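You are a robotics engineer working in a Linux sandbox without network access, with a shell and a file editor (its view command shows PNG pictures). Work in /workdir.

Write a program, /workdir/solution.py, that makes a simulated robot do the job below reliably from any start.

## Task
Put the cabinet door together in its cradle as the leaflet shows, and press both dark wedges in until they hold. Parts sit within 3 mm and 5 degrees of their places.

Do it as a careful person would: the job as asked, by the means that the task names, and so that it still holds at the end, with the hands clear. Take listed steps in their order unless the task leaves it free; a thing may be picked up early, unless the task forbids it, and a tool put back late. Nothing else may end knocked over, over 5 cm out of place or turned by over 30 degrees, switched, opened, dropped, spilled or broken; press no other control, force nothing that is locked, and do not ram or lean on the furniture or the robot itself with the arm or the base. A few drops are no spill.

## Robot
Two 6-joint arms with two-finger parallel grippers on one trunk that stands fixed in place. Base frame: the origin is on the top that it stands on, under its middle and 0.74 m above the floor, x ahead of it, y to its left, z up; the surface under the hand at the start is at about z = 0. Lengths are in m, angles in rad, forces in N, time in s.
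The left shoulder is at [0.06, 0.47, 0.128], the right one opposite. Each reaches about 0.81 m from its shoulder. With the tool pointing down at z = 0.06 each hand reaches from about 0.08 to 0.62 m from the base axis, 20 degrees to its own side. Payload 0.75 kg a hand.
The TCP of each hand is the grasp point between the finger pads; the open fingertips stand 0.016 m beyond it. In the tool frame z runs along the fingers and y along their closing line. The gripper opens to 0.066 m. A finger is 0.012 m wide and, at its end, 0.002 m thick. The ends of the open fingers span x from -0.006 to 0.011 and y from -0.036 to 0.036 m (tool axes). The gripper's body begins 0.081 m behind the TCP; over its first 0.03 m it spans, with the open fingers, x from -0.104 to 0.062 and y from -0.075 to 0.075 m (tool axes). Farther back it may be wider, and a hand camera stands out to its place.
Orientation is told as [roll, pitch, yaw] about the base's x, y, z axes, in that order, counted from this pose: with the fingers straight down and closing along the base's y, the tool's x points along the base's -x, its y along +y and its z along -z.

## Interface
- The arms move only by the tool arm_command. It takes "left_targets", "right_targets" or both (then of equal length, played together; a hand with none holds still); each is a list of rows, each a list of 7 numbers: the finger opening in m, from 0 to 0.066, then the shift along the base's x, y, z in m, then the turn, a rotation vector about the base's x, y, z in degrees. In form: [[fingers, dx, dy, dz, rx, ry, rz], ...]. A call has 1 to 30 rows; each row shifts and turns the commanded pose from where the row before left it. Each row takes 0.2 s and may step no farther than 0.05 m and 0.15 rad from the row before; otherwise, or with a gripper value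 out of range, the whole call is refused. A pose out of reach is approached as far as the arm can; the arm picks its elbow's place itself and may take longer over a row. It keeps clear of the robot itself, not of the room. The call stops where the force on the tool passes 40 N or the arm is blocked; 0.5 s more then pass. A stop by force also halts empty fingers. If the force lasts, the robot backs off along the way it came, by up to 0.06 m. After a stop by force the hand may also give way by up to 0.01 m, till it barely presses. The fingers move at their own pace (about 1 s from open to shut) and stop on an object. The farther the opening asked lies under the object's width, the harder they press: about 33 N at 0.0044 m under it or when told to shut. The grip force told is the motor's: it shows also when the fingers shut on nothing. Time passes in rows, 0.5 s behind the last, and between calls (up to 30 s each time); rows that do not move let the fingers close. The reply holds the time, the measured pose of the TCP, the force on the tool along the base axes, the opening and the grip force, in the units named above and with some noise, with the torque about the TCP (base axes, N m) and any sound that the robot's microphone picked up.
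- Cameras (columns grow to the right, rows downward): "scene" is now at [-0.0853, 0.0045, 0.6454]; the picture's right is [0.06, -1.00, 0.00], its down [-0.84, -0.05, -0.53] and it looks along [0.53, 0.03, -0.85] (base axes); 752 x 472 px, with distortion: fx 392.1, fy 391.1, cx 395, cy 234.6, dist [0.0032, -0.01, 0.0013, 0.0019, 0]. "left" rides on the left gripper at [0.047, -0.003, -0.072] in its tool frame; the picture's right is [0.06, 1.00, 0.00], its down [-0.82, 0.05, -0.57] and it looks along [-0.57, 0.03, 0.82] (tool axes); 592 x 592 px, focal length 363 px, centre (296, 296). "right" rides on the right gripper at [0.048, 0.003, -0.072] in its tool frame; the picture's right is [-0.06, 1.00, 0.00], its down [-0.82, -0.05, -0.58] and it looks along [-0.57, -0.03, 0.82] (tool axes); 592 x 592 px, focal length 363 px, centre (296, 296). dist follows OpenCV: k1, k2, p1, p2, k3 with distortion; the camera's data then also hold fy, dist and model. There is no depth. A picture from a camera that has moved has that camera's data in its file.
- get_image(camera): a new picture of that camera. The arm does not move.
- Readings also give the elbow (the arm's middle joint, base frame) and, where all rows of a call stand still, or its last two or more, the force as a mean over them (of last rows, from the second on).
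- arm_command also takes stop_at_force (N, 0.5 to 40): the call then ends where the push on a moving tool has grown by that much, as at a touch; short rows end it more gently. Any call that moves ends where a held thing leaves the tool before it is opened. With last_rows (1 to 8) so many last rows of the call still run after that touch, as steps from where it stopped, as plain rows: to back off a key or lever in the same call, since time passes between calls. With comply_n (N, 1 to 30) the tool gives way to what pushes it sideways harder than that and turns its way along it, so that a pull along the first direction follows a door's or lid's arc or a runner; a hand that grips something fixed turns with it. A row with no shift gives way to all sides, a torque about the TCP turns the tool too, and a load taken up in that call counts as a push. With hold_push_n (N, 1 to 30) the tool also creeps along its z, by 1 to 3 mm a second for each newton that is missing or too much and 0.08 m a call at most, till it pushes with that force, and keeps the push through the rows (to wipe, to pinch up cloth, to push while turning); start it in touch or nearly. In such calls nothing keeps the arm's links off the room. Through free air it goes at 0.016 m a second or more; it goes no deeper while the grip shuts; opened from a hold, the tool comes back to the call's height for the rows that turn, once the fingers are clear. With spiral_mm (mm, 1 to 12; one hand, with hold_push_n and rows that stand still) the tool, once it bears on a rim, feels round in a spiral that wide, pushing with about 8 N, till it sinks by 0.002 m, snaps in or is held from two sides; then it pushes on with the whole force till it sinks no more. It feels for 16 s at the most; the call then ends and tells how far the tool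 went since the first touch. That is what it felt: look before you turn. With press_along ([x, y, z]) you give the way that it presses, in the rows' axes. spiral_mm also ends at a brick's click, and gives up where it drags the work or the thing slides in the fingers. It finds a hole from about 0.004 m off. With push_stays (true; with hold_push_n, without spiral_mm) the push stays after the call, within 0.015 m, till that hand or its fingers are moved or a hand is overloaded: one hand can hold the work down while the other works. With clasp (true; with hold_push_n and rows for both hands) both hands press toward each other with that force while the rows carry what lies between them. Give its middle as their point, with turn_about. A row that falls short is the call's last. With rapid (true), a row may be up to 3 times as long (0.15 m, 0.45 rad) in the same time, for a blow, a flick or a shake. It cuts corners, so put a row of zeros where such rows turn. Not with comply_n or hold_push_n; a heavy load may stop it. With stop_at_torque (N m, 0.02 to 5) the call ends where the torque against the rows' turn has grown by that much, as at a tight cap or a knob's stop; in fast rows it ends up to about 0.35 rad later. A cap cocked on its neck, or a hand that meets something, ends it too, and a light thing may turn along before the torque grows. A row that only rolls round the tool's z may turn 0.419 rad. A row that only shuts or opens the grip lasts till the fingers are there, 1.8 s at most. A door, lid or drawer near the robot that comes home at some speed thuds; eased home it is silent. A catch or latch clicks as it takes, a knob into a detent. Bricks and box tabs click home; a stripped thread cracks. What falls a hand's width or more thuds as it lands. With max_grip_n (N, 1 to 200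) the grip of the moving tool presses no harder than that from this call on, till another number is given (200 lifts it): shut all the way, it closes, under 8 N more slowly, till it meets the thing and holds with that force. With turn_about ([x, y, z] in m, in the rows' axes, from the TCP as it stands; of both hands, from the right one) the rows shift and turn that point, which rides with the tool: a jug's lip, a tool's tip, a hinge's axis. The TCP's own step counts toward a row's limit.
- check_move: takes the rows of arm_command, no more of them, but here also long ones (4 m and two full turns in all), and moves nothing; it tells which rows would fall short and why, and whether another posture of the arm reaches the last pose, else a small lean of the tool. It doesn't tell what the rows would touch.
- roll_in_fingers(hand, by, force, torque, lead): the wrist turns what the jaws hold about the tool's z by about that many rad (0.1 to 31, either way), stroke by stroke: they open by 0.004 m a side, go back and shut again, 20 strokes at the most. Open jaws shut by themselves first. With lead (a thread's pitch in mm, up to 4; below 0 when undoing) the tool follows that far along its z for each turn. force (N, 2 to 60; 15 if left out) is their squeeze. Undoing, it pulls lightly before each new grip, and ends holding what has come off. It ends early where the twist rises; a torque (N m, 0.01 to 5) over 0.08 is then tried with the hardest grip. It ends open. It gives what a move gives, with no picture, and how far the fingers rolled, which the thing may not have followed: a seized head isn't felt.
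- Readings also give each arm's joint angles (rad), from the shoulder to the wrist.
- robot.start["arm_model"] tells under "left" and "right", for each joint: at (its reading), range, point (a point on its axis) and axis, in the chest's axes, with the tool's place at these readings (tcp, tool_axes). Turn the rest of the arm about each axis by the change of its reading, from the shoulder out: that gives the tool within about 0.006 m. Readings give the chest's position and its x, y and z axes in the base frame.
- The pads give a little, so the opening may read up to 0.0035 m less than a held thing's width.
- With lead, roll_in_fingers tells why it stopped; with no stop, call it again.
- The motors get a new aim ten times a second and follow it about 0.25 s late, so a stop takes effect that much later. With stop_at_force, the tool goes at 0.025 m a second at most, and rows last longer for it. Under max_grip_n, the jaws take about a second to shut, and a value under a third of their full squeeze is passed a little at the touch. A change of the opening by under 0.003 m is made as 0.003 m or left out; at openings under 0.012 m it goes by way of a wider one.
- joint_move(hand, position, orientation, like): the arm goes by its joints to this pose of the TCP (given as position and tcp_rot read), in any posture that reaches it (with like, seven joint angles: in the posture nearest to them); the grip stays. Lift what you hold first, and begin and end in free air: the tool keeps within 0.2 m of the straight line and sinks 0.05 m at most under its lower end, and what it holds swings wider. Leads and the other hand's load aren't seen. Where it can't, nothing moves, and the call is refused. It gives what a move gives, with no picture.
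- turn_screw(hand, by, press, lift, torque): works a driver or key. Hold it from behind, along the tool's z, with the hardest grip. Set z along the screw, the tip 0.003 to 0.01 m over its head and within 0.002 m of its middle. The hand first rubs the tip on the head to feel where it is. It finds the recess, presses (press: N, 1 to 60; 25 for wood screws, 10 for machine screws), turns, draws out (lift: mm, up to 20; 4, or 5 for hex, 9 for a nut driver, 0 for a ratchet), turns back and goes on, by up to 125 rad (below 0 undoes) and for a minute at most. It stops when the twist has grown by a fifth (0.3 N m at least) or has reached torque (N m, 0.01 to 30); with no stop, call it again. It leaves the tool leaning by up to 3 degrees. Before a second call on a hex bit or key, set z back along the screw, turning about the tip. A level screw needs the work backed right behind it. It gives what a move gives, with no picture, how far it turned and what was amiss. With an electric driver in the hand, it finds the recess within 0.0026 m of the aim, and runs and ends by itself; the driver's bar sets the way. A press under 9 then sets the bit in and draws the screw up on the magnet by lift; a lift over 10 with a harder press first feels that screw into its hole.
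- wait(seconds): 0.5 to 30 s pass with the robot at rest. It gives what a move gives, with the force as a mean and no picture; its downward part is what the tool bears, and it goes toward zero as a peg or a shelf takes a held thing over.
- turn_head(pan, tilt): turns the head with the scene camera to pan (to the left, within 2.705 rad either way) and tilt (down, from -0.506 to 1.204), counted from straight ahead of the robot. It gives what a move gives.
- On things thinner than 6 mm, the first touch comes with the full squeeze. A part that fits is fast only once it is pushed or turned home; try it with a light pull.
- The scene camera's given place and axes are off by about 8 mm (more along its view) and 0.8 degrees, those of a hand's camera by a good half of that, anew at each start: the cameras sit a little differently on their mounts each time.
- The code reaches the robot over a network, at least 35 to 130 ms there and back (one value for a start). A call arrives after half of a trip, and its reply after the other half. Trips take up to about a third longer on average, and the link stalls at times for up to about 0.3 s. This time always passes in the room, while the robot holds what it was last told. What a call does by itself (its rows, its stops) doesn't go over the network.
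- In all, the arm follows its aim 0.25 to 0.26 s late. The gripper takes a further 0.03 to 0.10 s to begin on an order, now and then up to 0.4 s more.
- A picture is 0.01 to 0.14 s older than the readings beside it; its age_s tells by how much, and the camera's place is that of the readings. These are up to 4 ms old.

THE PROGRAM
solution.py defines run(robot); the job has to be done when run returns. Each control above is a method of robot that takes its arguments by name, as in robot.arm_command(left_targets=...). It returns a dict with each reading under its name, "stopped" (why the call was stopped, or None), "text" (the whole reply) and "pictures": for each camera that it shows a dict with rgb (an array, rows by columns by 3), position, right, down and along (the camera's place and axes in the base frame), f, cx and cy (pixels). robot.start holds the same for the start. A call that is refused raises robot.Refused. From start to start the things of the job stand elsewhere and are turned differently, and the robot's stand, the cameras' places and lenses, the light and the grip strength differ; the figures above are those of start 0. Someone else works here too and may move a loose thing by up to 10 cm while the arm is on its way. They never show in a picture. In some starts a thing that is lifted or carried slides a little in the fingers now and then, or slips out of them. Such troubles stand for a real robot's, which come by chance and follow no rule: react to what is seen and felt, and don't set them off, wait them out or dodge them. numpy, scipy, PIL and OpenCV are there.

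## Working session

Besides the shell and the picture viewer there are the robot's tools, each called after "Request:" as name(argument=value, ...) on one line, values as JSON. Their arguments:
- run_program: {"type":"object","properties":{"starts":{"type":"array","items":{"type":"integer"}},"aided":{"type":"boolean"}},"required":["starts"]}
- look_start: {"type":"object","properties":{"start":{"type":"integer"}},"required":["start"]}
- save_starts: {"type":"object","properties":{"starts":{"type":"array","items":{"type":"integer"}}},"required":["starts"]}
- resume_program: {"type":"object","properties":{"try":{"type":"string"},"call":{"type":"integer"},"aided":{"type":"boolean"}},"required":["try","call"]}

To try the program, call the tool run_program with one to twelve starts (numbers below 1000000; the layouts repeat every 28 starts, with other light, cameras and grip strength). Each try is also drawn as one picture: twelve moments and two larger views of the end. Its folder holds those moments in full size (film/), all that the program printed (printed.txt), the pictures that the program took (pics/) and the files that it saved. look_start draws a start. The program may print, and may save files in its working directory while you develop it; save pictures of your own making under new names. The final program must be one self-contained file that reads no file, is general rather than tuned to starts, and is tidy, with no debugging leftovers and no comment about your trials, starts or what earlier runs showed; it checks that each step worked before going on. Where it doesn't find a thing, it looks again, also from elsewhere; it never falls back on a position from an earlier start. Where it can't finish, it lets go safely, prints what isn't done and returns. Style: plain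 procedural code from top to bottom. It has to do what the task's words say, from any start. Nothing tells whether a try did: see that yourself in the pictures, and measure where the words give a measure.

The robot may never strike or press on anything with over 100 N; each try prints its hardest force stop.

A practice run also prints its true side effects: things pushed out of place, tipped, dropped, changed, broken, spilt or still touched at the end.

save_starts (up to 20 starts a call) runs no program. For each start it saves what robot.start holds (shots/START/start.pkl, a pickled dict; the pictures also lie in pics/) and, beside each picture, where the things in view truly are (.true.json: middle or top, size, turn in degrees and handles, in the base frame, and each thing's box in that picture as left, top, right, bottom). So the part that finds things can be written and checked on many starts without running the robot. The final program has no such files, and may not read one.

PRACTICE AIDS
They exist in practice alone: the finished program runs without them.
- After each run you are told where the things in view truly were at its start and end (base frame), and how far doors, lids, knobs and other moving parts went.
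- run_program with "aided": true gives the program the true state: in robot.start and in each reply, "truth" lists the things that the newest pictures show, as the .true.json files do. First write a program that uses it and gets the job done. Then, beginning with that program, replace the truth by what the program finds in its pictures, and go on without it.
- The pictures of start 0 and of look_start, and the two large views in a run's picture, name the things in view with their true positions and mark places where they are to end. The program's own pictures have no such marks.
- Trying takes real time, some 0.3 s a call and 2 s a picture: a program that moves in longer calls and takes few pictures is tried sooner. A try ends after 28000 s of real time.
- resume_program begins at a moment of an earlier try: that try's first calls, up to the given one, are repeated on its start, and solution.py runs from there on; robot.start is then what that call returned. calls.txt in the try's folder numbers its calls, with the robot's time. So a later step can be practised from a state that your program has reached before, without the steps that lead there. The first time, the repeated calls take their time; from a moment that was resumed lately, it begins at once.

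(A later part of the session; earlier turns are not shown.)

```bash
cd /workdir; cat src/e_plan.py src/g_find.py
```

```text
# ---------------------------------------------------------------- room to move

# Balls that cover the arm, as x, y, z and radius in millimetres in each link's frame.
FINGER_BALLS = np.array([
    (3, 1, 15, 1.5), (7, 1, 15, 1.5), (0, 2.5, 8, 2.5), (9, 2.5, 8, 2.5), (-2, 4, 0, 3.7), (10, 4, 0, 3.7),
    (-5, 6, -10, 5.5), (12, 6, -10, 5.5), (-9, 8.5, -22, 7.5), (14, 8.5, -22, 7.5), (-13, 11, -35, 10),
    (16, 11, -35, 10), (-14, 14, -50, 13), (15, 14, -50, 13), (-10, 15, -66, 13), (10, 15, -66, 13)]) / 1000
PALM_BALLS = np.array(
    [(x, y, -88, 16) for x in (-10, 10) for y in (-64, -42, -20, 0, 20, 42, 64)]
    + [(51, 0, -82, 15), (32, 0, -85, 9), (-8, 0, -118, 32), (-60, 0, -125, 24), (-85, 2, -120, 30),
       (-108, 2, -112, 28)]) / 1000
LINK_BALLS = {1: np.array([(0, 0, z, 28) for z in (120, 165, 210, 255)] + [(20, 0, 300, 45)]) / 1000,
              2: np.array([(0, 0, z, r) for z, r in ((0, 52), (50, 50), (95, 40), (135, 28), (170, 28),
                                                     (205, 38), (245, 38))]) / 1000,
              4: np.array([(0, 0, 0, 42), (0, 0, 40, 32)]) / 1000}
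LEVERS = np.array([0.6, 0.6, 0.5, 0.25, 0.3, 0.15])
PARKED = np.array([0.0, -0.6, 1.6, 0.0, 1.9, 0.0])
ROOM = 0.022


def hand_balls(opening):
    finger = FINGER_BALLS + [0, opening / 2, 0, 0]
    return np.vstack([finger, finger * [1, -1, 1, 1], PALM_BALLS])


def gaps_to(bodies, centres, radii):
    """For each row of balls, their least distance from the bodies; at most about ROOM."""
    points, sizes = centres.reshape(-1, 3), np.broadcast_to(radii, centres.shape[:-1]).ravel()
    gaps = np.full(len(points), ROOM + 0.01)
    for shape, frame in bodies:
        local = (points - frame[:3, 3]) @ frame[:3, :3]
        near = np.nonzero(np.maximum(shape["low"] - local, local - shape["high"]).max(1) - sizes < gaps)[0]
        if len(near):
            local = local[near]
            outside = np.maximum(shape["boxes"][:, 0] - local[:, None], local[:, None] - shape["boxes"][:, 1])
            to_box = np.linalg.norm(np.maximum(outside, 0), axis=2) + np.minimum(outside.max(2), 0)
            planes = shape["planes"]
            to_planes = (np.tensordot(local, planes[..., :3], (1, 2)) + planes[..., 3]).max(2)
            gaps[near] = np.minimum(gaps[near], np.maximum(to_box, to_planes).min(1) - sizes[near])
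    return gaps.reshape(centres.shape[:-1]).min(-1)


def placed_balls(axes, origin, balls):
    return balls[:, :3] @ np.swapaxes(axes, -1, -2) + origin[..., None, :]


def room_for(arm, joints, bodies, opening, load=None, floor=0.0):
    """The least clearance of the arm and its load, from the bodies and from itself, in each posture."""
    axes, origins = links(arm["hand"], np.reshape(joints, (-1, 6)), arm["errors"])
    own = hand_balls(opening) if load is None else np.vstack([hand_balls(opening), load])
    hand = placed_balls(axes[5], origins[5], own)
    limbs = np.concatenate([placed_balls(axes[k], origins[k], balls) for k, balls in LINK_BALLS.items()], 1)
    sizes = np.vstack(list(LINK_BALLS.values()))[:, 3]
    outer, outer_sizes = np.concatenate([hand, limbs[:, 5:]], 1), np.r_[own[:, 3], sizes[5:]]
    trunk = POLE + [(SHAPES["head"], pose())]
    inner = np.linalg.norm(hand[:, :, None] - limbs[:, None, :-2], axis=3) - own[:, 3, None] - sizes[:-2]
    return np.min([gaps_to(bodies + trunk, outer, outer_sizes), gaps_to(bodies, limbs[:, :5], sizes[:5]),
                   gaps_to([base_of(arm)], outer, outer_sizes + 0.012),
                   (outer[..., 2] - outer_sizes).min(1) - floor, inner.min((1, 2)) + 0.015], 0)


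def load_balls(shape, grip):
    points = apply(grip, np.vstack([shape["skin"][:70], shape["points"][::len(shape["points"]) // 40 + 1]]))
    return np.c_[points, np.full(len(points), 0.002)]


def route(start, goal, room, spare, rng):
    """Postures that lead from start to goal with room to spare, or None. room(postures) tells the clearance."""
    ends = np.array([start, goal])
    at_ends = np.minimum(room(ends), spare) - 0.002

    def passable(one, two):
        path = np.linspace(one, two, 2 + int(np.abs(two - one) @ LEVERS / 0.025))
        need = np.minimum((at_ends + 3.6 * spare * np.abs(path[:, None] - ends) @ LEVERS).min(1), spare)
        return all((room(path[part]) >= need[part]).all() for part in (np.s_[2::5], np.s_[:]) if len(path[part]))

    trees, path = [[(start, None)], [(goal, None)]], [start, goal] if passable(start, goal) else None
    for attempt in range(900):
        if path:
            break
        grown, other = trees[attempt % 2], trees[1 - attempt % 2]
        aim = rng.uniform(np.maximum(ends.min(0) - 0.9, LOWEST), np.minimum(ends.max(0) + 0.9, HIGHEST))
        if attempt % 6 < 2:
            aim = grown[rng.integers(len(grown))][0] - rng.uniform(0, 0.4, 6) * [0, 1, 1, 0, 0, 0]
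        parent = min(grown, key=lambda node: length((node[0] - aim) * LEVERS))
        stride = min(1.0, rng.uniform(0.04, 0.3) / (length((aim - parent[0]) * LEVERS) + 1e-9))
        node = (np.clip(parent[0] + stride * (aim - parent[0]), LOWEST, HIGHEST), parent)
        if not passable(parent[0], node[0]):
            continue
        grown.append(node)
        twin = min(other, key=lambda near: length((near[0] - node[0]) * LEVERS))
        if passable(node[0], twin[0]):
            path = []
            for branch in (twin, node) if attempt % 2 else (node, twin):
                path.reverse()
                while branch:
                    path.append(branch[0])
                    branch = branch[1]
    if not path:
        return None
    short, at = [], 0
    while at < len(path) - 1:
        at = next(k for k in range(len(path) - 1, at, -1) if k == at + 1 or passable(path[at], path[k]))
        short.append(path[at])
    return short


def strain(joints):
    """A cost for postures near a stretched or folded elbow, a straight wrist or a joint's end."""
    return (4 * np.maximum(np.abs(joints[..., 2] - 1.6) - 0.85, 0) + 4 * np.maximum(0.45 - np.abs(joints[..., 4]), 0)
            + 2 * np.maximum(0.25 - np.minimum(joints - LOWEST, HIGHEST - joints), 0).sum(-1)
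            + 0.05 * np.abs(joints[..., 3]))


def reachable(arm, tools):
    """For chains of tool poses (chains, poses, 4, 4): which of them the arm can follow, its joints, their strain."""
    joints = postures(arm["hand"], tools, arm["errors"])
    smooth = (np.abs(np.diff(joints, axis=2)) < 0.9).all((2, 3)) & np.isfinite(joints).all((2, 3))
    smooth &= ((np.abs(joints[..., 4]) > 0.15) & (joints[..., 2] > 0.5)).all(2)
    way, chain = np.nonzero(smooth)
    return chain, joints[way, chain], strain(joints[way, chain]).max(1, initial=0)


# ---------------------------------------------------------------- grasps

PINCH = np.array([0.003, 0.0, 0.008])       # the middle of the pads, in the tool's frame
FINGERTIP = np.array([0.005, 0.0, 0.017])
BACK_OFF = 0.045

# Per kind: the axis that the fingers close along, the width there, and the places to pinch, in millimetres.
PINCHES = {
    "rail": [(0, 20, [(0, y, z) for y in (-12, 0, 12) for z in range(-48, 49, 16)]),
             (1, 45, [(x, 0, z) for x in (-4, 0, 4) for z in range(-48, 49, 16)]),
             (1, 27, [(x, 0, z) for x in (-1.5, 1.5) for z in (-76, 76)])],
    "panel": [(0, 16, [(0, y, z) for y in (-20, -10, 0, 10, 20) for z in range(-28, 29, 14)])],
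    "upper stile": [(0, 20, [(0, y, z) for y in (-24, -12, 0, 12, 24) for z in (-12, 0, 8, 14, 18)]),
                    (2, 45, [(x, y, 0) for x in (-1, 1) for y in (-20, -8, 8, 20)])],
    "wedge": [(0, 7.4, [(0, y, z) for y in (-6, -3, 0, 3, 6) for z in (-14, 0, 8, 14, 17, 19)]),
              (1, 9.5, [(x, 0, z) for x in (-6.5, 0, 6.5) for z in (-12, 2, 14)])],
}
OFF_CENTRE = {"rail": 6, "panel": 15, "upper stile": 30, "wedge": 6}        # cost for each metre
HALF_TURNS = [pose(), turn(z=np.pi), turn(y=np.pi), turn(x=np.pi)]
SYMMETRIES = {"rail": HALF_TURNS, "middle rail": HALF_TURNS, "end rail": HALF_TURNS[::2], "panel": HALF_TURNS,
              "upper stile": HALF_TURNS[:2], "wedge": HALF_TURNS[:2]}


def make_grasps(kind):
    """Tool poses in the part's frame that hold it, with their widths and a cost for an unsure hold."""
    tools, widths, costs = [], [], []
    shape = SHAPES[kind]
    for axis, width, pinches in PINCHES[kind]:
        closing, first = np.eye(3)[axis], np.eye(3)[(axis + 1) % 3]
        for pinch in np.array(pinches) / 1000:
            for angle in np.radians(np.arange(0, 360, 7.5 if kind == "wedge" else 15)):
                along = rotation(closing * angle) @ first
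                shallow = max(0.0, 0.008 - np.delete(shape["high"] - np.abs(pinch), axis).min())
                for line in (closing, -closing):
                    axes = np.array([np.cross(line, along), line, along]).T
                    tools.append(pose(axes, pinch - axes @ PINCH))
                    widths.append(width / 1000)
                    costs.append(length(pinch[:2] if kind == "upper stile" else pinch)
                                 * OFF_CENTRE[kind] + 100 * shallow + (width == 27))
    tools, widths, costs = np.array(tools), np.array(widths), np.array(costs)
    clear = np.zeros(len(tools), bool)
    for width in np.unique(widths):
        balls, these = hand_balls(width + 0.01), tools[widths == width]
        clear[widths == width] = gaps_to([(shape, pose())], placed_balls(these[:, :3, :3], these[:, :3, 3], balls),
                                         balls[:, 3]) > 0.0032
    return tools[clear], widths[clear], costs[clear]


GRASPS = {kind: make_grasps(kind) for kind in PINCHES}
GRASPS["end rail"] = GRASPS["middle rail"] = GRASPS["rail"]


def hands_apart(tools, width, tool, other_width):
    """Clearance between hands at these poses and one more hand, as the first come in and shut and it lets go."""
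    gaps = []
    for back, slack, other_back, other_slack in ((BACK_OFF, 0.016, 0, 0), (0.02, 0.016, 0, 0), (0, 0.016, 0, 0),
                                                 (0, 0, 0, 0), (0, 0, 0, 0.012), (0, 0, 0.02, 0.012)):
        moved, balls = tools @ shift(z=-back), hand_balls(min(OPEN, width + slack))
        gaps.append(gaps_to(hand_bodies(tool @ shift(z=-other_back), other_width + other_slack),
                            placed_balls(moved[:, :3, :3], moved[:, :3, 3], balls), balls[:, 3]))
    return np.min(gaps, 0)

# ---------------------------------------------------------------- finding the work

ABOVE_ALL, ABOVE_PARTS = 0.27, 0.12         # how high the hands keep while things are not yet found
LOOSE = {"leaflet": "leaflet", "upper stile": "upper stile", "rail 1": "rail", "rail 2": "rail", "rail 3": "rail"}


def lens_of(view):
    return {key: view[key] for key in ("focus", "centre", "size")}


def begin(robot):
    job = {"robot": robot, "rng": np.random.default_rng(0), "things": {}, "arms": {}, "floor": ABOVE_ALL,
           "snaps": 0, "scene": None, "table": {camera: [] for camera in ("scene", *HANDS)},
           "scene lens": lens_of(view_of(robot.start["pictures"]["scene"]))}
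    for hand in HANDS:
        view = view_of(robot.start["pictures"][hand])
        arm = {"hand": hand, "errors": NO_ERRORS, "doubt": np.diag(ERROR_SPREAD ** 2), "sightings": [],
               "opening": OPEN, "held": None, "lens": lens_of(view), "failed": []}
        read_arm(arm, robot.start)
        arm["mount"] = inverse(tool_of(arm)) @ view["pose"]
        arm["lead"] = sag(arm, arm["joints"])
        arm["aim"] = arm["joints"] + arm["lead"]
        job["arms"][hand] = arm
    return job


def stock_of(rack, frame):
    """The panels or wedges that belong in this rack, with their poses there."""
    return {name: frame @ shift(*offset) for name, (holder, offset) in STOCK.items() if holder == rack}


def jig_things(frame):
    """The cradle at this pose, with its racks and what stands in them."""
    things = {name: {"kind": name, "pose": frame @ shift(*offset), "state": "fixed"} for name, offset in JIG.items()}
    for rack in RACKS:
        for name, place in stock_of(rack, things[rack]["pose"]).items():
            things[name] = {"kind": name.split()[0], "pose": place, "state": "loose"}
    return things


def fit_jig(job, view, frame, count):
    """Fits a view to the first count things of the jig. Gives how well they match, and the camera's pose in the jig."""
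    bodies = bodies_of({"things": jig_things(frame)})
    fixed, stock = bodies[:count], bodies[len(JIG):] * (count == len(JIG))
    found = {"pose": view["pose"]}
    for doubt in (spread_of(0.012, 0.025), spread_of(0.004, 0.008)):
        found = fit_camera(view, fixed, stock, found["pose"], doubt, job["rng"])
    for _ in range(4 if found["support"] > 0.6 else 0):
        doubt = np.linalg.inv(found["weight"] / 20 + np.linalg.inv(spread_of(0.01, 0.02)))
        found = fit_camera(view, fixed, stock, found["pose"], doubt, job["rng"])
    return found["support"] * (found["count"] > 30 * count), inverse(frame) @ found["pose"]


def gone(job, name, view):
    """Whether the bare table shows where this thing should be."""
    thing = job["things"][name]
    points = apply(thing["pose"], SHAPES[thing["kind"]]["skin"])
    points = points[showing(view, points, bodies_of(job, name))]
    return len(points) > 30 and (off_colour(view, colours_at(view, project(view, points)[0]), TABLE) <= 0).mean() > 0.3


def find_jig(job):
    """Takes the arms out of the way and finds the cradle with the scene camera, and the racks if they stand beside it."""
    for arm in job["arms"].values():
        bend = max(0.9 - arm["joints"][2], 0)
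        if arm["joints"][1] > PARKED[1]:
            swing(job, arm, arm["joints"] + [0, -0.3 - 0.55 * bend, bend, 0, -0.45 * bend, 0])
    for arm in job["arms"].values():
        park(job, arm)
    for names, (pan, tilt) in itertools.product((JIG, CRADLE), ((0, 1.0), (0.1, 0.92), (-0.1, 1.08), (0, 0.96))):
        call(job, "turn_head", pan=pan, tilt=tilt)
        view, = pictures(job, "scene")
        fits = [fit_jig(job, view, frame, len(names)) for kind in ("cradle", "racks")
                for frame, _ in likely_poses([view], SHAPES[kind], [], True, 3, job["rng"])]
        support, camera = max(fits, key=lambda fit: fit[0], default=(0, None))
        if support > 0.6:
            break
    else:
        raise RuntimeError("the cradle can't be found")
    told = view["pose"] @ inverse(camera)
    job["jig"] = pose(about(2, np.arctan2(told[1, 0], told[0, 0])), (told[0, 3], told[1, 3], 0))
    view["pose"] = job["jig"] @ camera
    job["scene"] = view["pose"], spread_of(0.001, 0.002)
    things = job["things"] = jig_things(job["jig"])
    for rack in RACKS:
        if rack not in names or gone(job, rack, view):
            for name in (rack, *stock_of(rack, pose())):
                things[name]["state"] = "lost"
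    things.update({name: {"kind": kind, "state": "lost"} for name, kind in LOOSE.items()})
    for thing in things.values():
        thing.update(misses=0, moves=0, tries=0, pushes=0, puts=0, fast=False, tumbled=False)
    return True


def jig_points(job):
    """Points on the tops of the cradle and the racks."""
    tops = []
    for name in fixtures(job):
        points = skin_of(job["things"][name])[:10]
        tops.append(np.c_[points[:, :2], np.full(10, SHAPES[name]["high"][2] + 0.001)])
    return np.vstack(tops)


def survey(job):
    """Calibrates each arm from a number of viewpoints, then finds the loose things in those pictures."""
    views = pictures(job, "scene")
    for arm in job["arms"].values():
        def news(view, joints):
            slope = camera_model(arm, joints)[1]
            unsure = np.linalg.solve(spread_of(0.001, 0.003), slope @ arm["doubt"] @ slope.T)
            return 0.08 * np.linalg.slogdet(np.eye(6) + unsure)[1]

        for attempt in range(14):
            if len(arm["sightings"]) < 6 or attempt < 2:
                views += look_at(job, arm, jig_points(job), (0.36, 0.55), news)
        park(job, arm)
        if len(arm["sightings"]) < 6:
            raise RuntimeError(f"the {arm['hand']} hand's camera doesn't make out the cradle")
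    search(job, [view for view in views if view.get("fitted")])
    return True


def in_slot(thing):
    """Whether the part stands in the slot that it was meant for."""
    if "seat" not in thing:
        return False
    change = difference(inverse(thing["seat"]) @ thing["pose"], pose())
    return (length(change[:2]) < 0.006 and -0.004 < change[2] < FITS[thing["kind"]]["rims"][0] - 0.002
            and length(change[3:]) < 0.25)


def recall(job, name, views):
    """Looks for a lost thing in the slot that it was meant for and where it last stood. Gives True if it is there."""
    thing = job["things"][name]
    shape, others = SHAPES[thing["kind"]], bodies_of(job, name)
    guesses = [thing["pose"]] if "pose" in thing else []
    if "seat" in thing and any(np.allclose(seat, thing["seat"]) for seat in seats_for(job, thing["kind"])):
        guesses = [thing["seat"] @ shift(z=height) for height in (0, *FITS[thing["kind"]]["rims"])] + guesses
    for guess in guesses:
        chosen = clearest([view for view in views if view.get("fitted")], (shape, guess), others, 3)
        found = {"pose": guess, "support": 0}
        for doubt in (spread_of(0.004, 0.03), spread_of(0.001, 0.01)) if chosen else ():
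            found = fit_body(chosen, shape, others, found["pose"], doubt, job["rng"])
        there = {**thing, "pose": found["pose"]}
        sunk = "seat" in thing and astray(there) < 0.01 and height_of(there).mean() < -0.004
        adrift = thing["kind"] == "wedge" and not in_slot(there) and not resting(shape, found["pose"][None], others)[0]
        if found["support"] > 0.6 and not sunk and not adrift:
            thing["pose"] = found["pose"]
            thing["state"] = "placed" if in_slot(thing) else "loose"
            return True
    return False


def search(job, views):
    """Looks round, from more and more places, until all lost things are found."""
    rng = job["rng"]
    spots = np.c_[rng.uniform(TABLE_AREA[0] + 0.1, TABLE_AREA[1] - 0.08, (60, 2)), np.full(60, 0.01)]
    for attempt in range(14):
        hint = None
        for name, thing in sorted(job["things"].items(), key=lambda item: item[0] != "leaflet"):
            if thing["state"] != "lost" or recall(job, name, views):
                continue
            kind = LOOSE.get(name, thing["kind"])
            shape, card = SHAPES[kind], kind == "leaflet"
            found = find(views, shape, bodies_of(job), rng, card or name in RACKS)
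            support, score = (found["support"], found["score"]) if found else (0, 0)
            if support < (0.3 if card else 0.55) or support + score < (0.7 if card else 1.38):
                hint = found and apply(found["pose"], shape["skin"][:40])
                break
            thing.update(kind=kind, pose=found["pose"], state="loose", misses=0)
            thing["tumbled"] |= found["pose"][2, 2] < 0.9
            for part, place in stock_of(name, found["pose"]).items():
                if job["things"][part]["state"] == "lost":
                    job["things"][part]["pose"] = place
        else:
            job["floor"] = 0.0
            return
        job["floor"] = ABOVE_ALL if card else ABOVE_PARTS
        if hint is None or attempt % 3 == 2:
            seen = sum(showing(view, spots, bodies_of(job)) for view in views) + rng.random(len(spots))
            hint = spots[seen.argmin()] + rng.normal(size=(30, 3)) * [0.05, 0.05, 0]
        arm = job["arms"]["left" if hint[:, 1].mean() + rng.normal() * 0.1 > 0 else "right"]
        views = views + look_at(job, arm, hint, (0.22, 0.45), new_angle(views, hint.mean(0)))
        park(job, arm)
    raise RuntimeError(f"the {thing['kind']} can't be found")


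def new_angle(views, point):
    """A liking for viewpoints from which the point has not been seen yet."""
    ways = np.array([unit(view["pose"][:3, 3] - point) for view in views])
    return lambda view, joints: min(np.linalg.norm(ways - unit(view["pose"][:3, 3] - point), axis=1).min(), 0.8)


def lose(job, name):
    job["things"][name]["state"] = "lost"
    raise RuntimeError(f"the {job['things'][name]['kind']} is not where it was")


def check_loose(job):
    """Sees with the scene camera whether the things still are where they were. If not, finds them and gives True."""
    for arm in job["arms"].values():
        park(job, arm)
    view, = pictures(job, "scene")
    for name, thing in job["things"].items():
        if thing["state"] in ("loose", "placed") and thing["kind"] != "wedge" and gone(job, name, view):
            thing["state"] = "lost"
    lost = [thing for thing in job["things"].values() if thing["state"] == "lost"]
    if lost:
        search(job, [view] + look_round(job, lost[0]))
    return bool(lost)


def look_round(job, thing):
    """A picture from each hand of the place round a lost thing."""
    job["floor"] = ABOVE_ALL if thing["kind"] == "leaflet" else ABOVE_PARTS
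    around = thing["pose"][:3, 3] * [1, 1, 0] + job["rng"].normal(size=(40, 3)) * [0.08, 0.08, 0]
    if thing["kind"] == "wedge":
        around[::2] = skin_of(thing)[::2]
    views = []
    for arm in job["arms"].values():
        views += look_at(job, arm, around, (0.25, 0.45), lambda view, joints: 0)
        park(job, arm)
    return views
```

```bash
cd /workdir; cat src/f_move.py
```

```text
# ---------------------------------------------------------------- moving

# A joint starts to move only once its aim leads it by this much, beyond what its load asks for.
FRICTION = np.array([0.0048, 0.0105, 0.0075, 0.003, 0.0025, 0.005])
JERK = np.array([0.001, 0.0015, 0.003, 0.002, 0.002, 0.003])        # how far from its goal it then stops
GIVE = np.array([0.0035, 0.0035, 0.0028, 0.018, 0.012, 0.03])       # radians for each N m


def bodies_of(job, *without):
    """Shapes and poses of the things, but for the named ones."""
    return [(SHAPES[thing["kind"]], thing["pose"]) for name, thing in job["things"].items()
            if name not in without and thing["state"] != "lost"]


def fixtures(job):
    return [name for name, thing in job["things"].items() if thing["state"] == "fixed"]


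def tool_of(arm):
    return tool_pose(arm["hand"], arm["joints"], arm["errors"])


def holder_of(job, name):
    return next((arm for arm in job["arms"].values() if arm["held"] == name), None)


def call(job, control, **arguments):
    """Calls the robot and keeps its readings. Raises RuntimeError on a stop or if a held part is gone."""
    reply = getattr(job["robot"], control)(**arguments)
    job["snaps"] += "snap" in str(reply.get("heard"))
    for hand, arm in job["arms"].items():
        read_arm(arm, reply)
        if reply["stopped"] and (arguments.get("hand") == hand or hand + "_targets" in arguments):
            arm.update(aim=arm["joints"].copy(), knocked=True)
    for arm in job["arms"].values():
        if arm["held"]:
            thing = job["things"][arm["held"]]
            thing["pose"] = tool_of(arm) @ arm["grip"]
            if arm["width"] < 0.003:
                arm["held"] = None
                thing.update(state="lost", tumbled=True)
                raise RuntimeError(f"the {thing['kind']} slipped out of the hand")
    if reply["stopped"]:
        raise RuntimeError(f"a move was stopped: {reply['stopped']}")
    return reply


def read_arm(arm, reply):
    """Keeps the joint readings, made finer by the reading of the tool's place."""
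    hand = arm["hand"]
    joints = np.delete(reply[hand + "_joint angles"], 2)
    axes, origins = links(hand, joints, NO_ERRORS)
    slopes = joint_slopes(hand, axes, origins, origins[5])[:3]
    miss = reply[hand + "_position"] - origins[5]
    arm["joints"] = joints + slopes.T @ np.linalg.solve(slopes @ slopes.T + 0.01 * np.eye(3), miss)
    arm["width"] = reply[hand + "_width"]
    arm["force"] = np.array(reply[hand + "_contact_force"])


def send(job, arm, aims):
    """Leads the arm through these joint aims, a row for each."""
    for first in range(0, len(aims), 30):
        rows = []
        for aim in aims[first:first + 30]:
            step = difference(tool_pose(arm["hand"], aim, NO_ERRORS), tool_pose(arm["hand"], arm["aim"], NO_ERRORS))
            parts = 1 + int(max(length(step[:3]) / 0.045, length(step[3:]) / 0.14))
            rows += [[arm["opening"], *(step[:3] / parts).tolist(), *np.degrees(step[3:] / parts).tolist()]] * parts
            arm["aim"] = aim
        for start in range(0, len(rows), 30):
            call(job, "arm_command", **{arm["hand"] + "_targets": rows[start:start + 30]})


def set_fingers(job, arm, opening):
    opening = float(np.clip(opening, 0, OPEN))
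    if opening != arm["opening"]:
        arm["opening"] = opening
        send(job, arm, [arm["aim"]])


def sag(arm, joints):
    """The lead that the joints need to bear the arm's own weight."""
    axes, origins = links(arm["hand"], joints, NO_ERRORS)
    lifts = joint_slopes(arm["hand"], axes, origins, origins[5] - 0.1 * axes[5][:, 2])[2]
    return lifts * [0, 0.038, 0.028, 0.085, 0.07, 0]


def swing(job, arm, goal, splits=0):
    """One straight move in joint space; in halves or by rows if the robot refuses it."""
    start, aim = arm["joints"], goal + sag(arm, goal)
    tool = tool_pose(arm["hand"], aim, NO_ERRORS)
    axes = tool[:3, :3] @ TOOL_DOWN
    angles = np.arctan2([axes[2, 1], -axes[2, 0], axes[1, 0]], [axes[2, 2], length(axes[:2, 0]), axes[0, 0]])
    try:
        before, arm["aim"] = arm["aim"], aim
        call(job, "joint_move", hand=arm["hand"], position=tool[:3, 3].tolist(), orientation=angles.tolist(),
             like=np.insert(aim, 2, 0).tolist())
    except job["robot"].Refused:
        arm["aim"] = before
        if splits < 2:
            swing(job, arm, (start + goal) / 2, splits + 1)
            return swing(job, arm, goal, splits + 1)
        send(job, arm, np.linspace(before, aim, 2 + int(np.abs(aim - before).max() / 0.06))[1:])
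    if np.abs(difference(tool, tool_pose(arm["hand"], arm["joints"], NO_ERRORS))).max() > 0.1:
        raise RuntimeError(f"the {arm['hand']} arm did not get to its posture")
    seen = aim - arm["joints"] - FRICTION * np.sign(goal - start) - sag(arm, goal)
    arm["lead"] = sag(arm, goal) + np.clip(0.4 * seen, -0.004, 0.004) * (np.abs(goal - start) > 0.04)


def obstacles_for(job, arm, *without):
    return bodies_of(job, arm["held"], *without) + arm_bodies(job["arms"][OTHER[arm["hand"]]])


def load_of(job, arm):
    return load_balls(SHAPES[job["things"][arm["held"]]["kind"]], arm["grip"]) if arm["held"] else None


def way_out(arm, joints, room):
    """Postures that begin with these and take the hand straight back or up, out of a tight place."""
    tool = tool_pose(arm["hand"], joints, arm["errors"])
    best, most = joints[None], room(joints)[0]
    least = most - 0.002
    for way in (np.array([0, 0, 1]), -tool[:3, 2]):
        tools = np.array([shift(*way * 0.01 * k) @ tool for k in range(13)])
        path = postures(arm["hand"], tools, arm["errors"])[int(joints[4] < 0)]
        for count in range(2, len(path) + 1):
            if most > ROOM or not (np.abs(path[count - 1] - path[count - 2]) < 0.25).all():
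                break
            here = room(path[count - 1])[0]
            if here < least:
                break
            if here > most + 0.002:
                best, most = path[:count], here
    return best


def travel(job, arm, goal):
    """Takes the arm and what it holds to a posture, round everything that is known."""
    if np.abs(goal - arm["joints"]).max() < 0.04:
        return
    bodies, load = obstacles_for(job, arm), load_of(job, arm)

    def room(joints):
        return room_for(arm, joints, bodies, arm["width"], load, job["floor"])

    leaving, coming = way_out(arm, arm["joints"], room), way_out(arm, goal, room)[::-1]
    path = (route(leaving[-1], coming[0], room, ROOM, job["rng"])
            or route(leaving[-1], coming[0], room, 0.6 * ROOM, job["rng"]))
    if path is None:
        raise RuntimeError(f"no free way for the {arm['hand']} arm")
    lead_along(job, arm, leaving[1:])
    for corner in path:
        for stage in np.linspace(arm["joints"], corner, 2 + int(np.abs(corner - arm["joints"]) @ LEVERS / 1.1))[1:]:
            swing(job, arm, stage)
    if np.abs(arm["joints"] - coming[0]).max() > 0.15:
        raise RuntimeError(f"the {arm['hand']} arm did not get to its posture")
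    lead_along(job, arm, coming[1:], free=True)


def park(job, arm):
    travel(job, arm, PARKED)


def lead_along(job, arm, path, free=False):
    """Leads the joints through these postures, making up for their friction and sag. In free air it learns the sag."""
    if not len(path):
        return
    before = arm["joints"]
    lead = np.clip(arm["aim"] - before, arm["lead"] - FRICTION - 0.005, arm["lead"] + FRICTION + 0.005)
    aims = []
    for joints, step in zip(path, np.diff(np.vstack([before, path]), axis=0)):
        way = np.sign(step) * (np.abs(step) * min(len(path), 3) > 0.001)
        wanted = arm["lead"] + FRICTION * way
        lead = np.where(way * (wanted - lead) > 0, wanted, lead)
        aims.append(joints + lead)
    send(job, arm, aims)
    arm["lead"] = arm["lead"] + sag(arm, path[-1]) - sag(arm, before)
    if free and np.abs(path[-1] - arm["joints"]).max() < 0.012:
        seen = arm["aim"] - arm["joints"] - FRICTION * way
        arm["lead"] = arm["lead"] + 0.35 * (seen - arm["lead"]) * (way * (arm["joints"] - before) > 0.003)


def follow(job, arm, tools, free=False):
    """Leads the tool through these poses, which lie close to one another."""
    path = postures(arm["hand"], np.array(tools), arm["errors"])[int(arm["joints"][4] < 0)]
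    if not (np.abs(np.diff(np.vstack([arm["joints"], path]), axis=0)) < 0.4).all():
        raise RuntimeError(f"the {arm['hand']} arm can't follow a straight line here")
    lead_along(job, arm, path, free)


def steer(job, arm, goal, free=False):
    """Leads the tool along a straight line."""
    start = tool_of(arm)
    change = difference(goal, start)
    count = 1 + int(max(length(change[:3]), 0.2 * length(change[3:])) / 0.01)
    follow(job, arm, [nudged(start, change * k / count) for k in range(1, count + 1)], free)


def edge_toward(job, arm, goal, points, weights, free):
    """A short move with only those joints whose help outweighs their jerk. Gives False if there are none.

    The weights tell how much a miss of the tool's given points counts, along the base's axes.
    """
    tool = tool_of(arm)
    axes, origins = links(arm["hand"], arm["joints"], arm["errors"])
    scale = np.array(weights) / np.sqrt(len(points))
    slopes = [joint_slopes(arm["hand"], axes, origins, point) for point in apply(tool, points)]
    slopes = np.vstack([scale[:, None] * slope[:3] for slope in slopes] + [0.06 * slopes[0][3:]])
    miss = np.r_[(scale * (apply(goal, points) - apply(tool, points))).ravel(), 0.06 * difference(goal, tool)[3:]]
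    best, least = None, miss @ miss
    for chosen in (np.arange(1, 64)[:, None] >> np.arange(6) & 1):
        used = slopes * chosen
        step = np.linalg.solve(used.T @ used + 1e-5 * np.eye(6), used.T @ miss)
        left = ((miss - used @ step) ** 2).sum() + ((used * JERK) ** 2).sum()
        if left < least:
            best, least = step, left
    if best is not None:
        lead_along(job, arm, arm["joints"] + np.outer([0.5, 1], best), free)
    return best is not None


def settle(job, arm, goal, points=(PINCH,), weights=(1, 1, 1), tries=5):
    """Brings the tool's given points as near to their goal as the joints allow. Gives the miss that is left."""
    if length(difference(goal, tool_of(arm)) * [1, 1, 1, 0.2, 0.2, 0.2]) > 0.008:
        steer(job, arm, goal, free=True)
    for _ in range(tries):
        if not edge_toward(job, arm, goal, points, weights, True):
            break
    return np.linalg.norm((apply(goal, points) - apply(tool_of(arm), points)) * weights, axis=1).max()


def press(job, arm, touch, force):
    """Lets the fingertips bear down with this force, straight above or below where this tool pose has them."""
    rise = (apply(tool_of(arm), FINGERTIP) - apply(touch, FINGERTIP))[2]
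    joints = postures(arm["hand"], shift(z=rise) @ touch, arm["errors"])[int(arm["joints"][4] < 0)]
    if not (np.abs(joints - arm["joints"]) < 0.1).all():
        raise RuntimeError(f"the {arm['hand']} hand has slid off")
    axes, origins = links(arm["hand"], joints, arm["errors"])
    torques = -force * joint_slopes(arm["hand"], axes, origins, apply(shift(z=rise) @ touch, FINGERTIP))[2]
    aim = joints + arm["lead"] + GIVE * torques + FRICTION * np.clip(torques / 0.5, -1, 1) * 0.8
    send(job, arm, np.linspace(arm["aim"], aim, 2 + int(np.abs(aim - arm["aim"]).max() / 0.015))[1:])


# ---------------------------------------------------------------- looking

def snap(job, camera):
    """A picture whose camera pose is fitted to the cradle and racks; this also calibrates the camera or arm."""
    view = view_of(job["robot"].get_image(camera=camera)["pictures"][camera])
    view.update(camera=camera, robot=POLE + [body for arm in job["arms"].values() for body in arm_bodies(arm)])
    arm = job["arms"].get(camera)
    jitter = spread_of(0.0004, 0.0012)
    if arm:
        view["pose"], slope = camera_model(arm, arm["joints"])
        doubt, wide = slope @ arm["doubt"] @ slope.T + 2 * jitter, spread_of(0.008, 0.04)
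    else:
        view["pose"], doubt = job["scene"] or (view["pose"], spread_of(0.008, 0.015))
        wide = spread_of(0.008, 0.015)
    colour = table_colour(view, bodies_of(job))
    if colour is not None and len(job["table"][camera]) < 7:
        job["table"][camera].append(colour)
    usual = np.median(job["table"][camera] or job["table"]["scene"], 0)
    view["table"] = usual if colour is None else usual - usual.mean() + colour.mean()
    if not job["things"]:
        return view
    names = fixtures(job)
    fixed, others = [(SHAPES[name], job["things"][name]["pose"]) for name in names], bodies_of(job, *names)
    found = fit_camera(view, fixed, others, view["pose"], doubt, job["rng"])
    for _ in range(3):
        if found["support"] < 0.55 and found["count"] > 60 and (not arm or len(arm["sightings"]) < 6):
            again = fit_camera(view, fixed, others, view["pose"], wide, job["rng"])
            found = again if again["support"] > found["support"] else found
    if found["support"] >= 0.55 and found["count"] > 30:
        view.update(pose=found["pose"], fitted=True)
        if not arm:
            job["scene"] = view["pose"], 2 * jitter
        elif found["count"] > 60:
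            trust = np.linalg.inv(np.linalg.inv(found["weight"] / 4 + np.eye(6)) + jitter)
            arm["sightings"].append((arm["joints"], view["pose"], trust))
            calibrate(arm)
    return view


def pictures(job, *cameras):
    call(job, "wait", seconds=0.5)
    return [snap(job, camera) for camera in cameras]


def singly(job, *cameras):
    """Pictures as groups of one, to be fitted one after another."""
    return [[view] for view in pictures(job, *cameras)]


def viewpoint(job, arm, points, distance, liking, without=(), keep_off=()):
    """The posture from which the hand's camera best shows the points; liking(view, joints) adds to the choice."""
    rng, middle = job["rng"], points.mean(0)
    count = 1500
    rise, heading = rng.uniform(0.15, 1.45, count), rng.uniform(-np.pi, np.pi, count)
    axes = about(2, heading) @ about(1, np.pi / 2 + rise) @ about(2, rng.uniform(-np.pi, np.pi, count))
    places = middle - axes[..., 2] * rng.uniform(*distance, (count, 1))
    cameras = pose(axes @ about(0, -rng.uniform(0.0, 0.4, count)), places)
    _, joints, cost = reachable(arm, (cameras @ inverse(arm["mount"]))[:, None])
    joints = joints[:, 0]
    cost = 0.2 * cost + 0.08 * np.abs(joints - arm["joints"]) @ LEVERS
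    kept = np.nonzero(cost < np.quantile(np.r_[cost, 9], 0.7))[0][:300]
    if len(kept):
        bodies = obstacles_for(job, arm) + list(keep_off)
        kept = kept[room_for(arm, joints[kept], bodies, arm["width"], None, job["floor"]) > ROOM + 0.005][:100]
    best, most = None, -np.inf
    for index in kept:
        view = {**arm["lens"], "pose": camera_model(arm, joints[index])[0],
                "robot": POLE + arm_bodies(arm, joints[index])[:2] + arm_bodies(job["arms"][OTHER[arm["hand"]]])}
        shown = showing(view, points, bodies_of(job, *without)).mean()
        worth = shown + liking(view, joints[index]) - cost[index] if shown > 0.2 else -np.inf
        if worth > most:
            best, most = joints[index], worth
    return best


def look_at(job, arm, points, distance, liking, without=(), keep_off=()):
    """Takes the free hand to a good viewpoint and gives its picture in a list, or an empty list."""
    set_fingers(job, arm, OPEN)
    joints = viewpoint(job, arm, points, distance, liking, without, keep_off)
    if joints is None:
        return []
    travel(job, arm, joints)
    return pictures(job, arm["hand"])


def skin_of(thing):
    return apply(thing["pose"], SHAPES[thing["kind"]]["skin"][:40])


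def refit(job, name, groups, doubt):
    """Fits a thing to one group of views after another, about where it should be; the last counts most.

    Gives 1, and keeps the new pose, if some group bears it out; else -1 if one speaks against it; else 0.
    """
    thing = job["things"][name]
    shape, others = SHAPES[thing["kind"]], bodies_of(job, name)
    verdict = 0
    for views in filter(None, groups):
        best = None
        for scale in (1, 3, 3, 6, 10):
            found = fit_body(views, shape, others, thing["pose"], doubt * scale ** 2, job["rng"])
            if scale > 1:
                found = fit_body(views, shape, others, found["pose"], doubt, job["rng"])
                found["support"] -= 5 / (found["count"] + 5)        # a wide search matches a few edges by chance
            if not best or found["support"] + found["worth"] > best["support"] + best["worth"] + 0.02 * scale:
                best = found
            if best["count"] < 8 or (scale > 1 and best["support"] > 0.7):
                break
        if best["support"] > 0.5:
            thing["pose"], verdict = best["pose"], 1
            doubt = np.linalg.inv(np.linalg.inv(doubt) + best["weight"] / 4) + spread_of(0.0012, 0.006)
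        elif not verdict and best["support"] < 0.33 and best["count"] > 25:
            verdict = -1
    arm = holder_of(job, name)
    if arm:
        arm["grip"] = inverse(tool_of(arm)) @ thing["pose"]
    return verdict


def other_poses(job, arm, views):
    """Where the held part may have got to, by turning about the line of the pads or by sliding between the fingers."""
    tool, grip, rng, count = tool_of(arm), arm["grip"], job["rng"], 15000
    for angle in (0.5, -0.5, 1, -1, 1.5, -1.5):
        yield tool @ shift(*PINCH) @ turn(y=angle) @ shift(*-PINCH) @ grip
    shape = SHAPES[job["things"][arm["held"]]["kind"]]
    touches = apply(grip, rng.uniform(shape["low"], shape["high"], (count, 3))) * [1, 0, 1]
    frames = (tool @ pose(about(1, rng.uniform(-np.pi, np.pi, count)), np.outer(rng.uniform(-0.06, 0.008, count), (0, 0, 1)))
              @ pose(about(1, np.zeros(count)), -touches) @ grip)
    maps = [evidence(view, shape["material"], bodies_of(job, arm["held"])) for view in views]
    points = (shape["skin"][:60] @ np.swapaxes(frames[:, :3, :3], 1, 2) + frames[:, None, :3, 3]).astype(np.float32)
    yield from frames[np.argsort(-agreement(votes(views, maps, points)).mean(1))[:4]]


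def measure_held(job, arm, *groups):
    """Finds how the part lies in the hand. Of a wedge, the fingers hide too much from the hand's own camera."""
    tool, thing, grip = tool_of(arm), job["things"][arm["held"]], arm["grip"]
    groups = [[view for view in views if (view["camera"], thing["kind"]) != (arm["hand"], "wedge")] for views in groups]
    for number, frame in enumerate(itertools.chain([tool @ grip], other_poses(job, arm, sum(groups, [])))):
        thing["pose"], carry = frame, carried_to(apply(tool, PINCH), frame[:3, 3])
        doubt = carry @ own_spread(tool, np.array([0.003, 0.0015, 0.003]), np.array([0.015, 0.04, 0.015])) @ carry.T
        if refit(job, arm["held"], groups, doubt) >= (1 if number else 0):
            return
    arm["grip"], thing["pose"] = grip, tool @ grip
    raise RuntimeError(f"the {thing['kind']} can't be made out in the hand")
```

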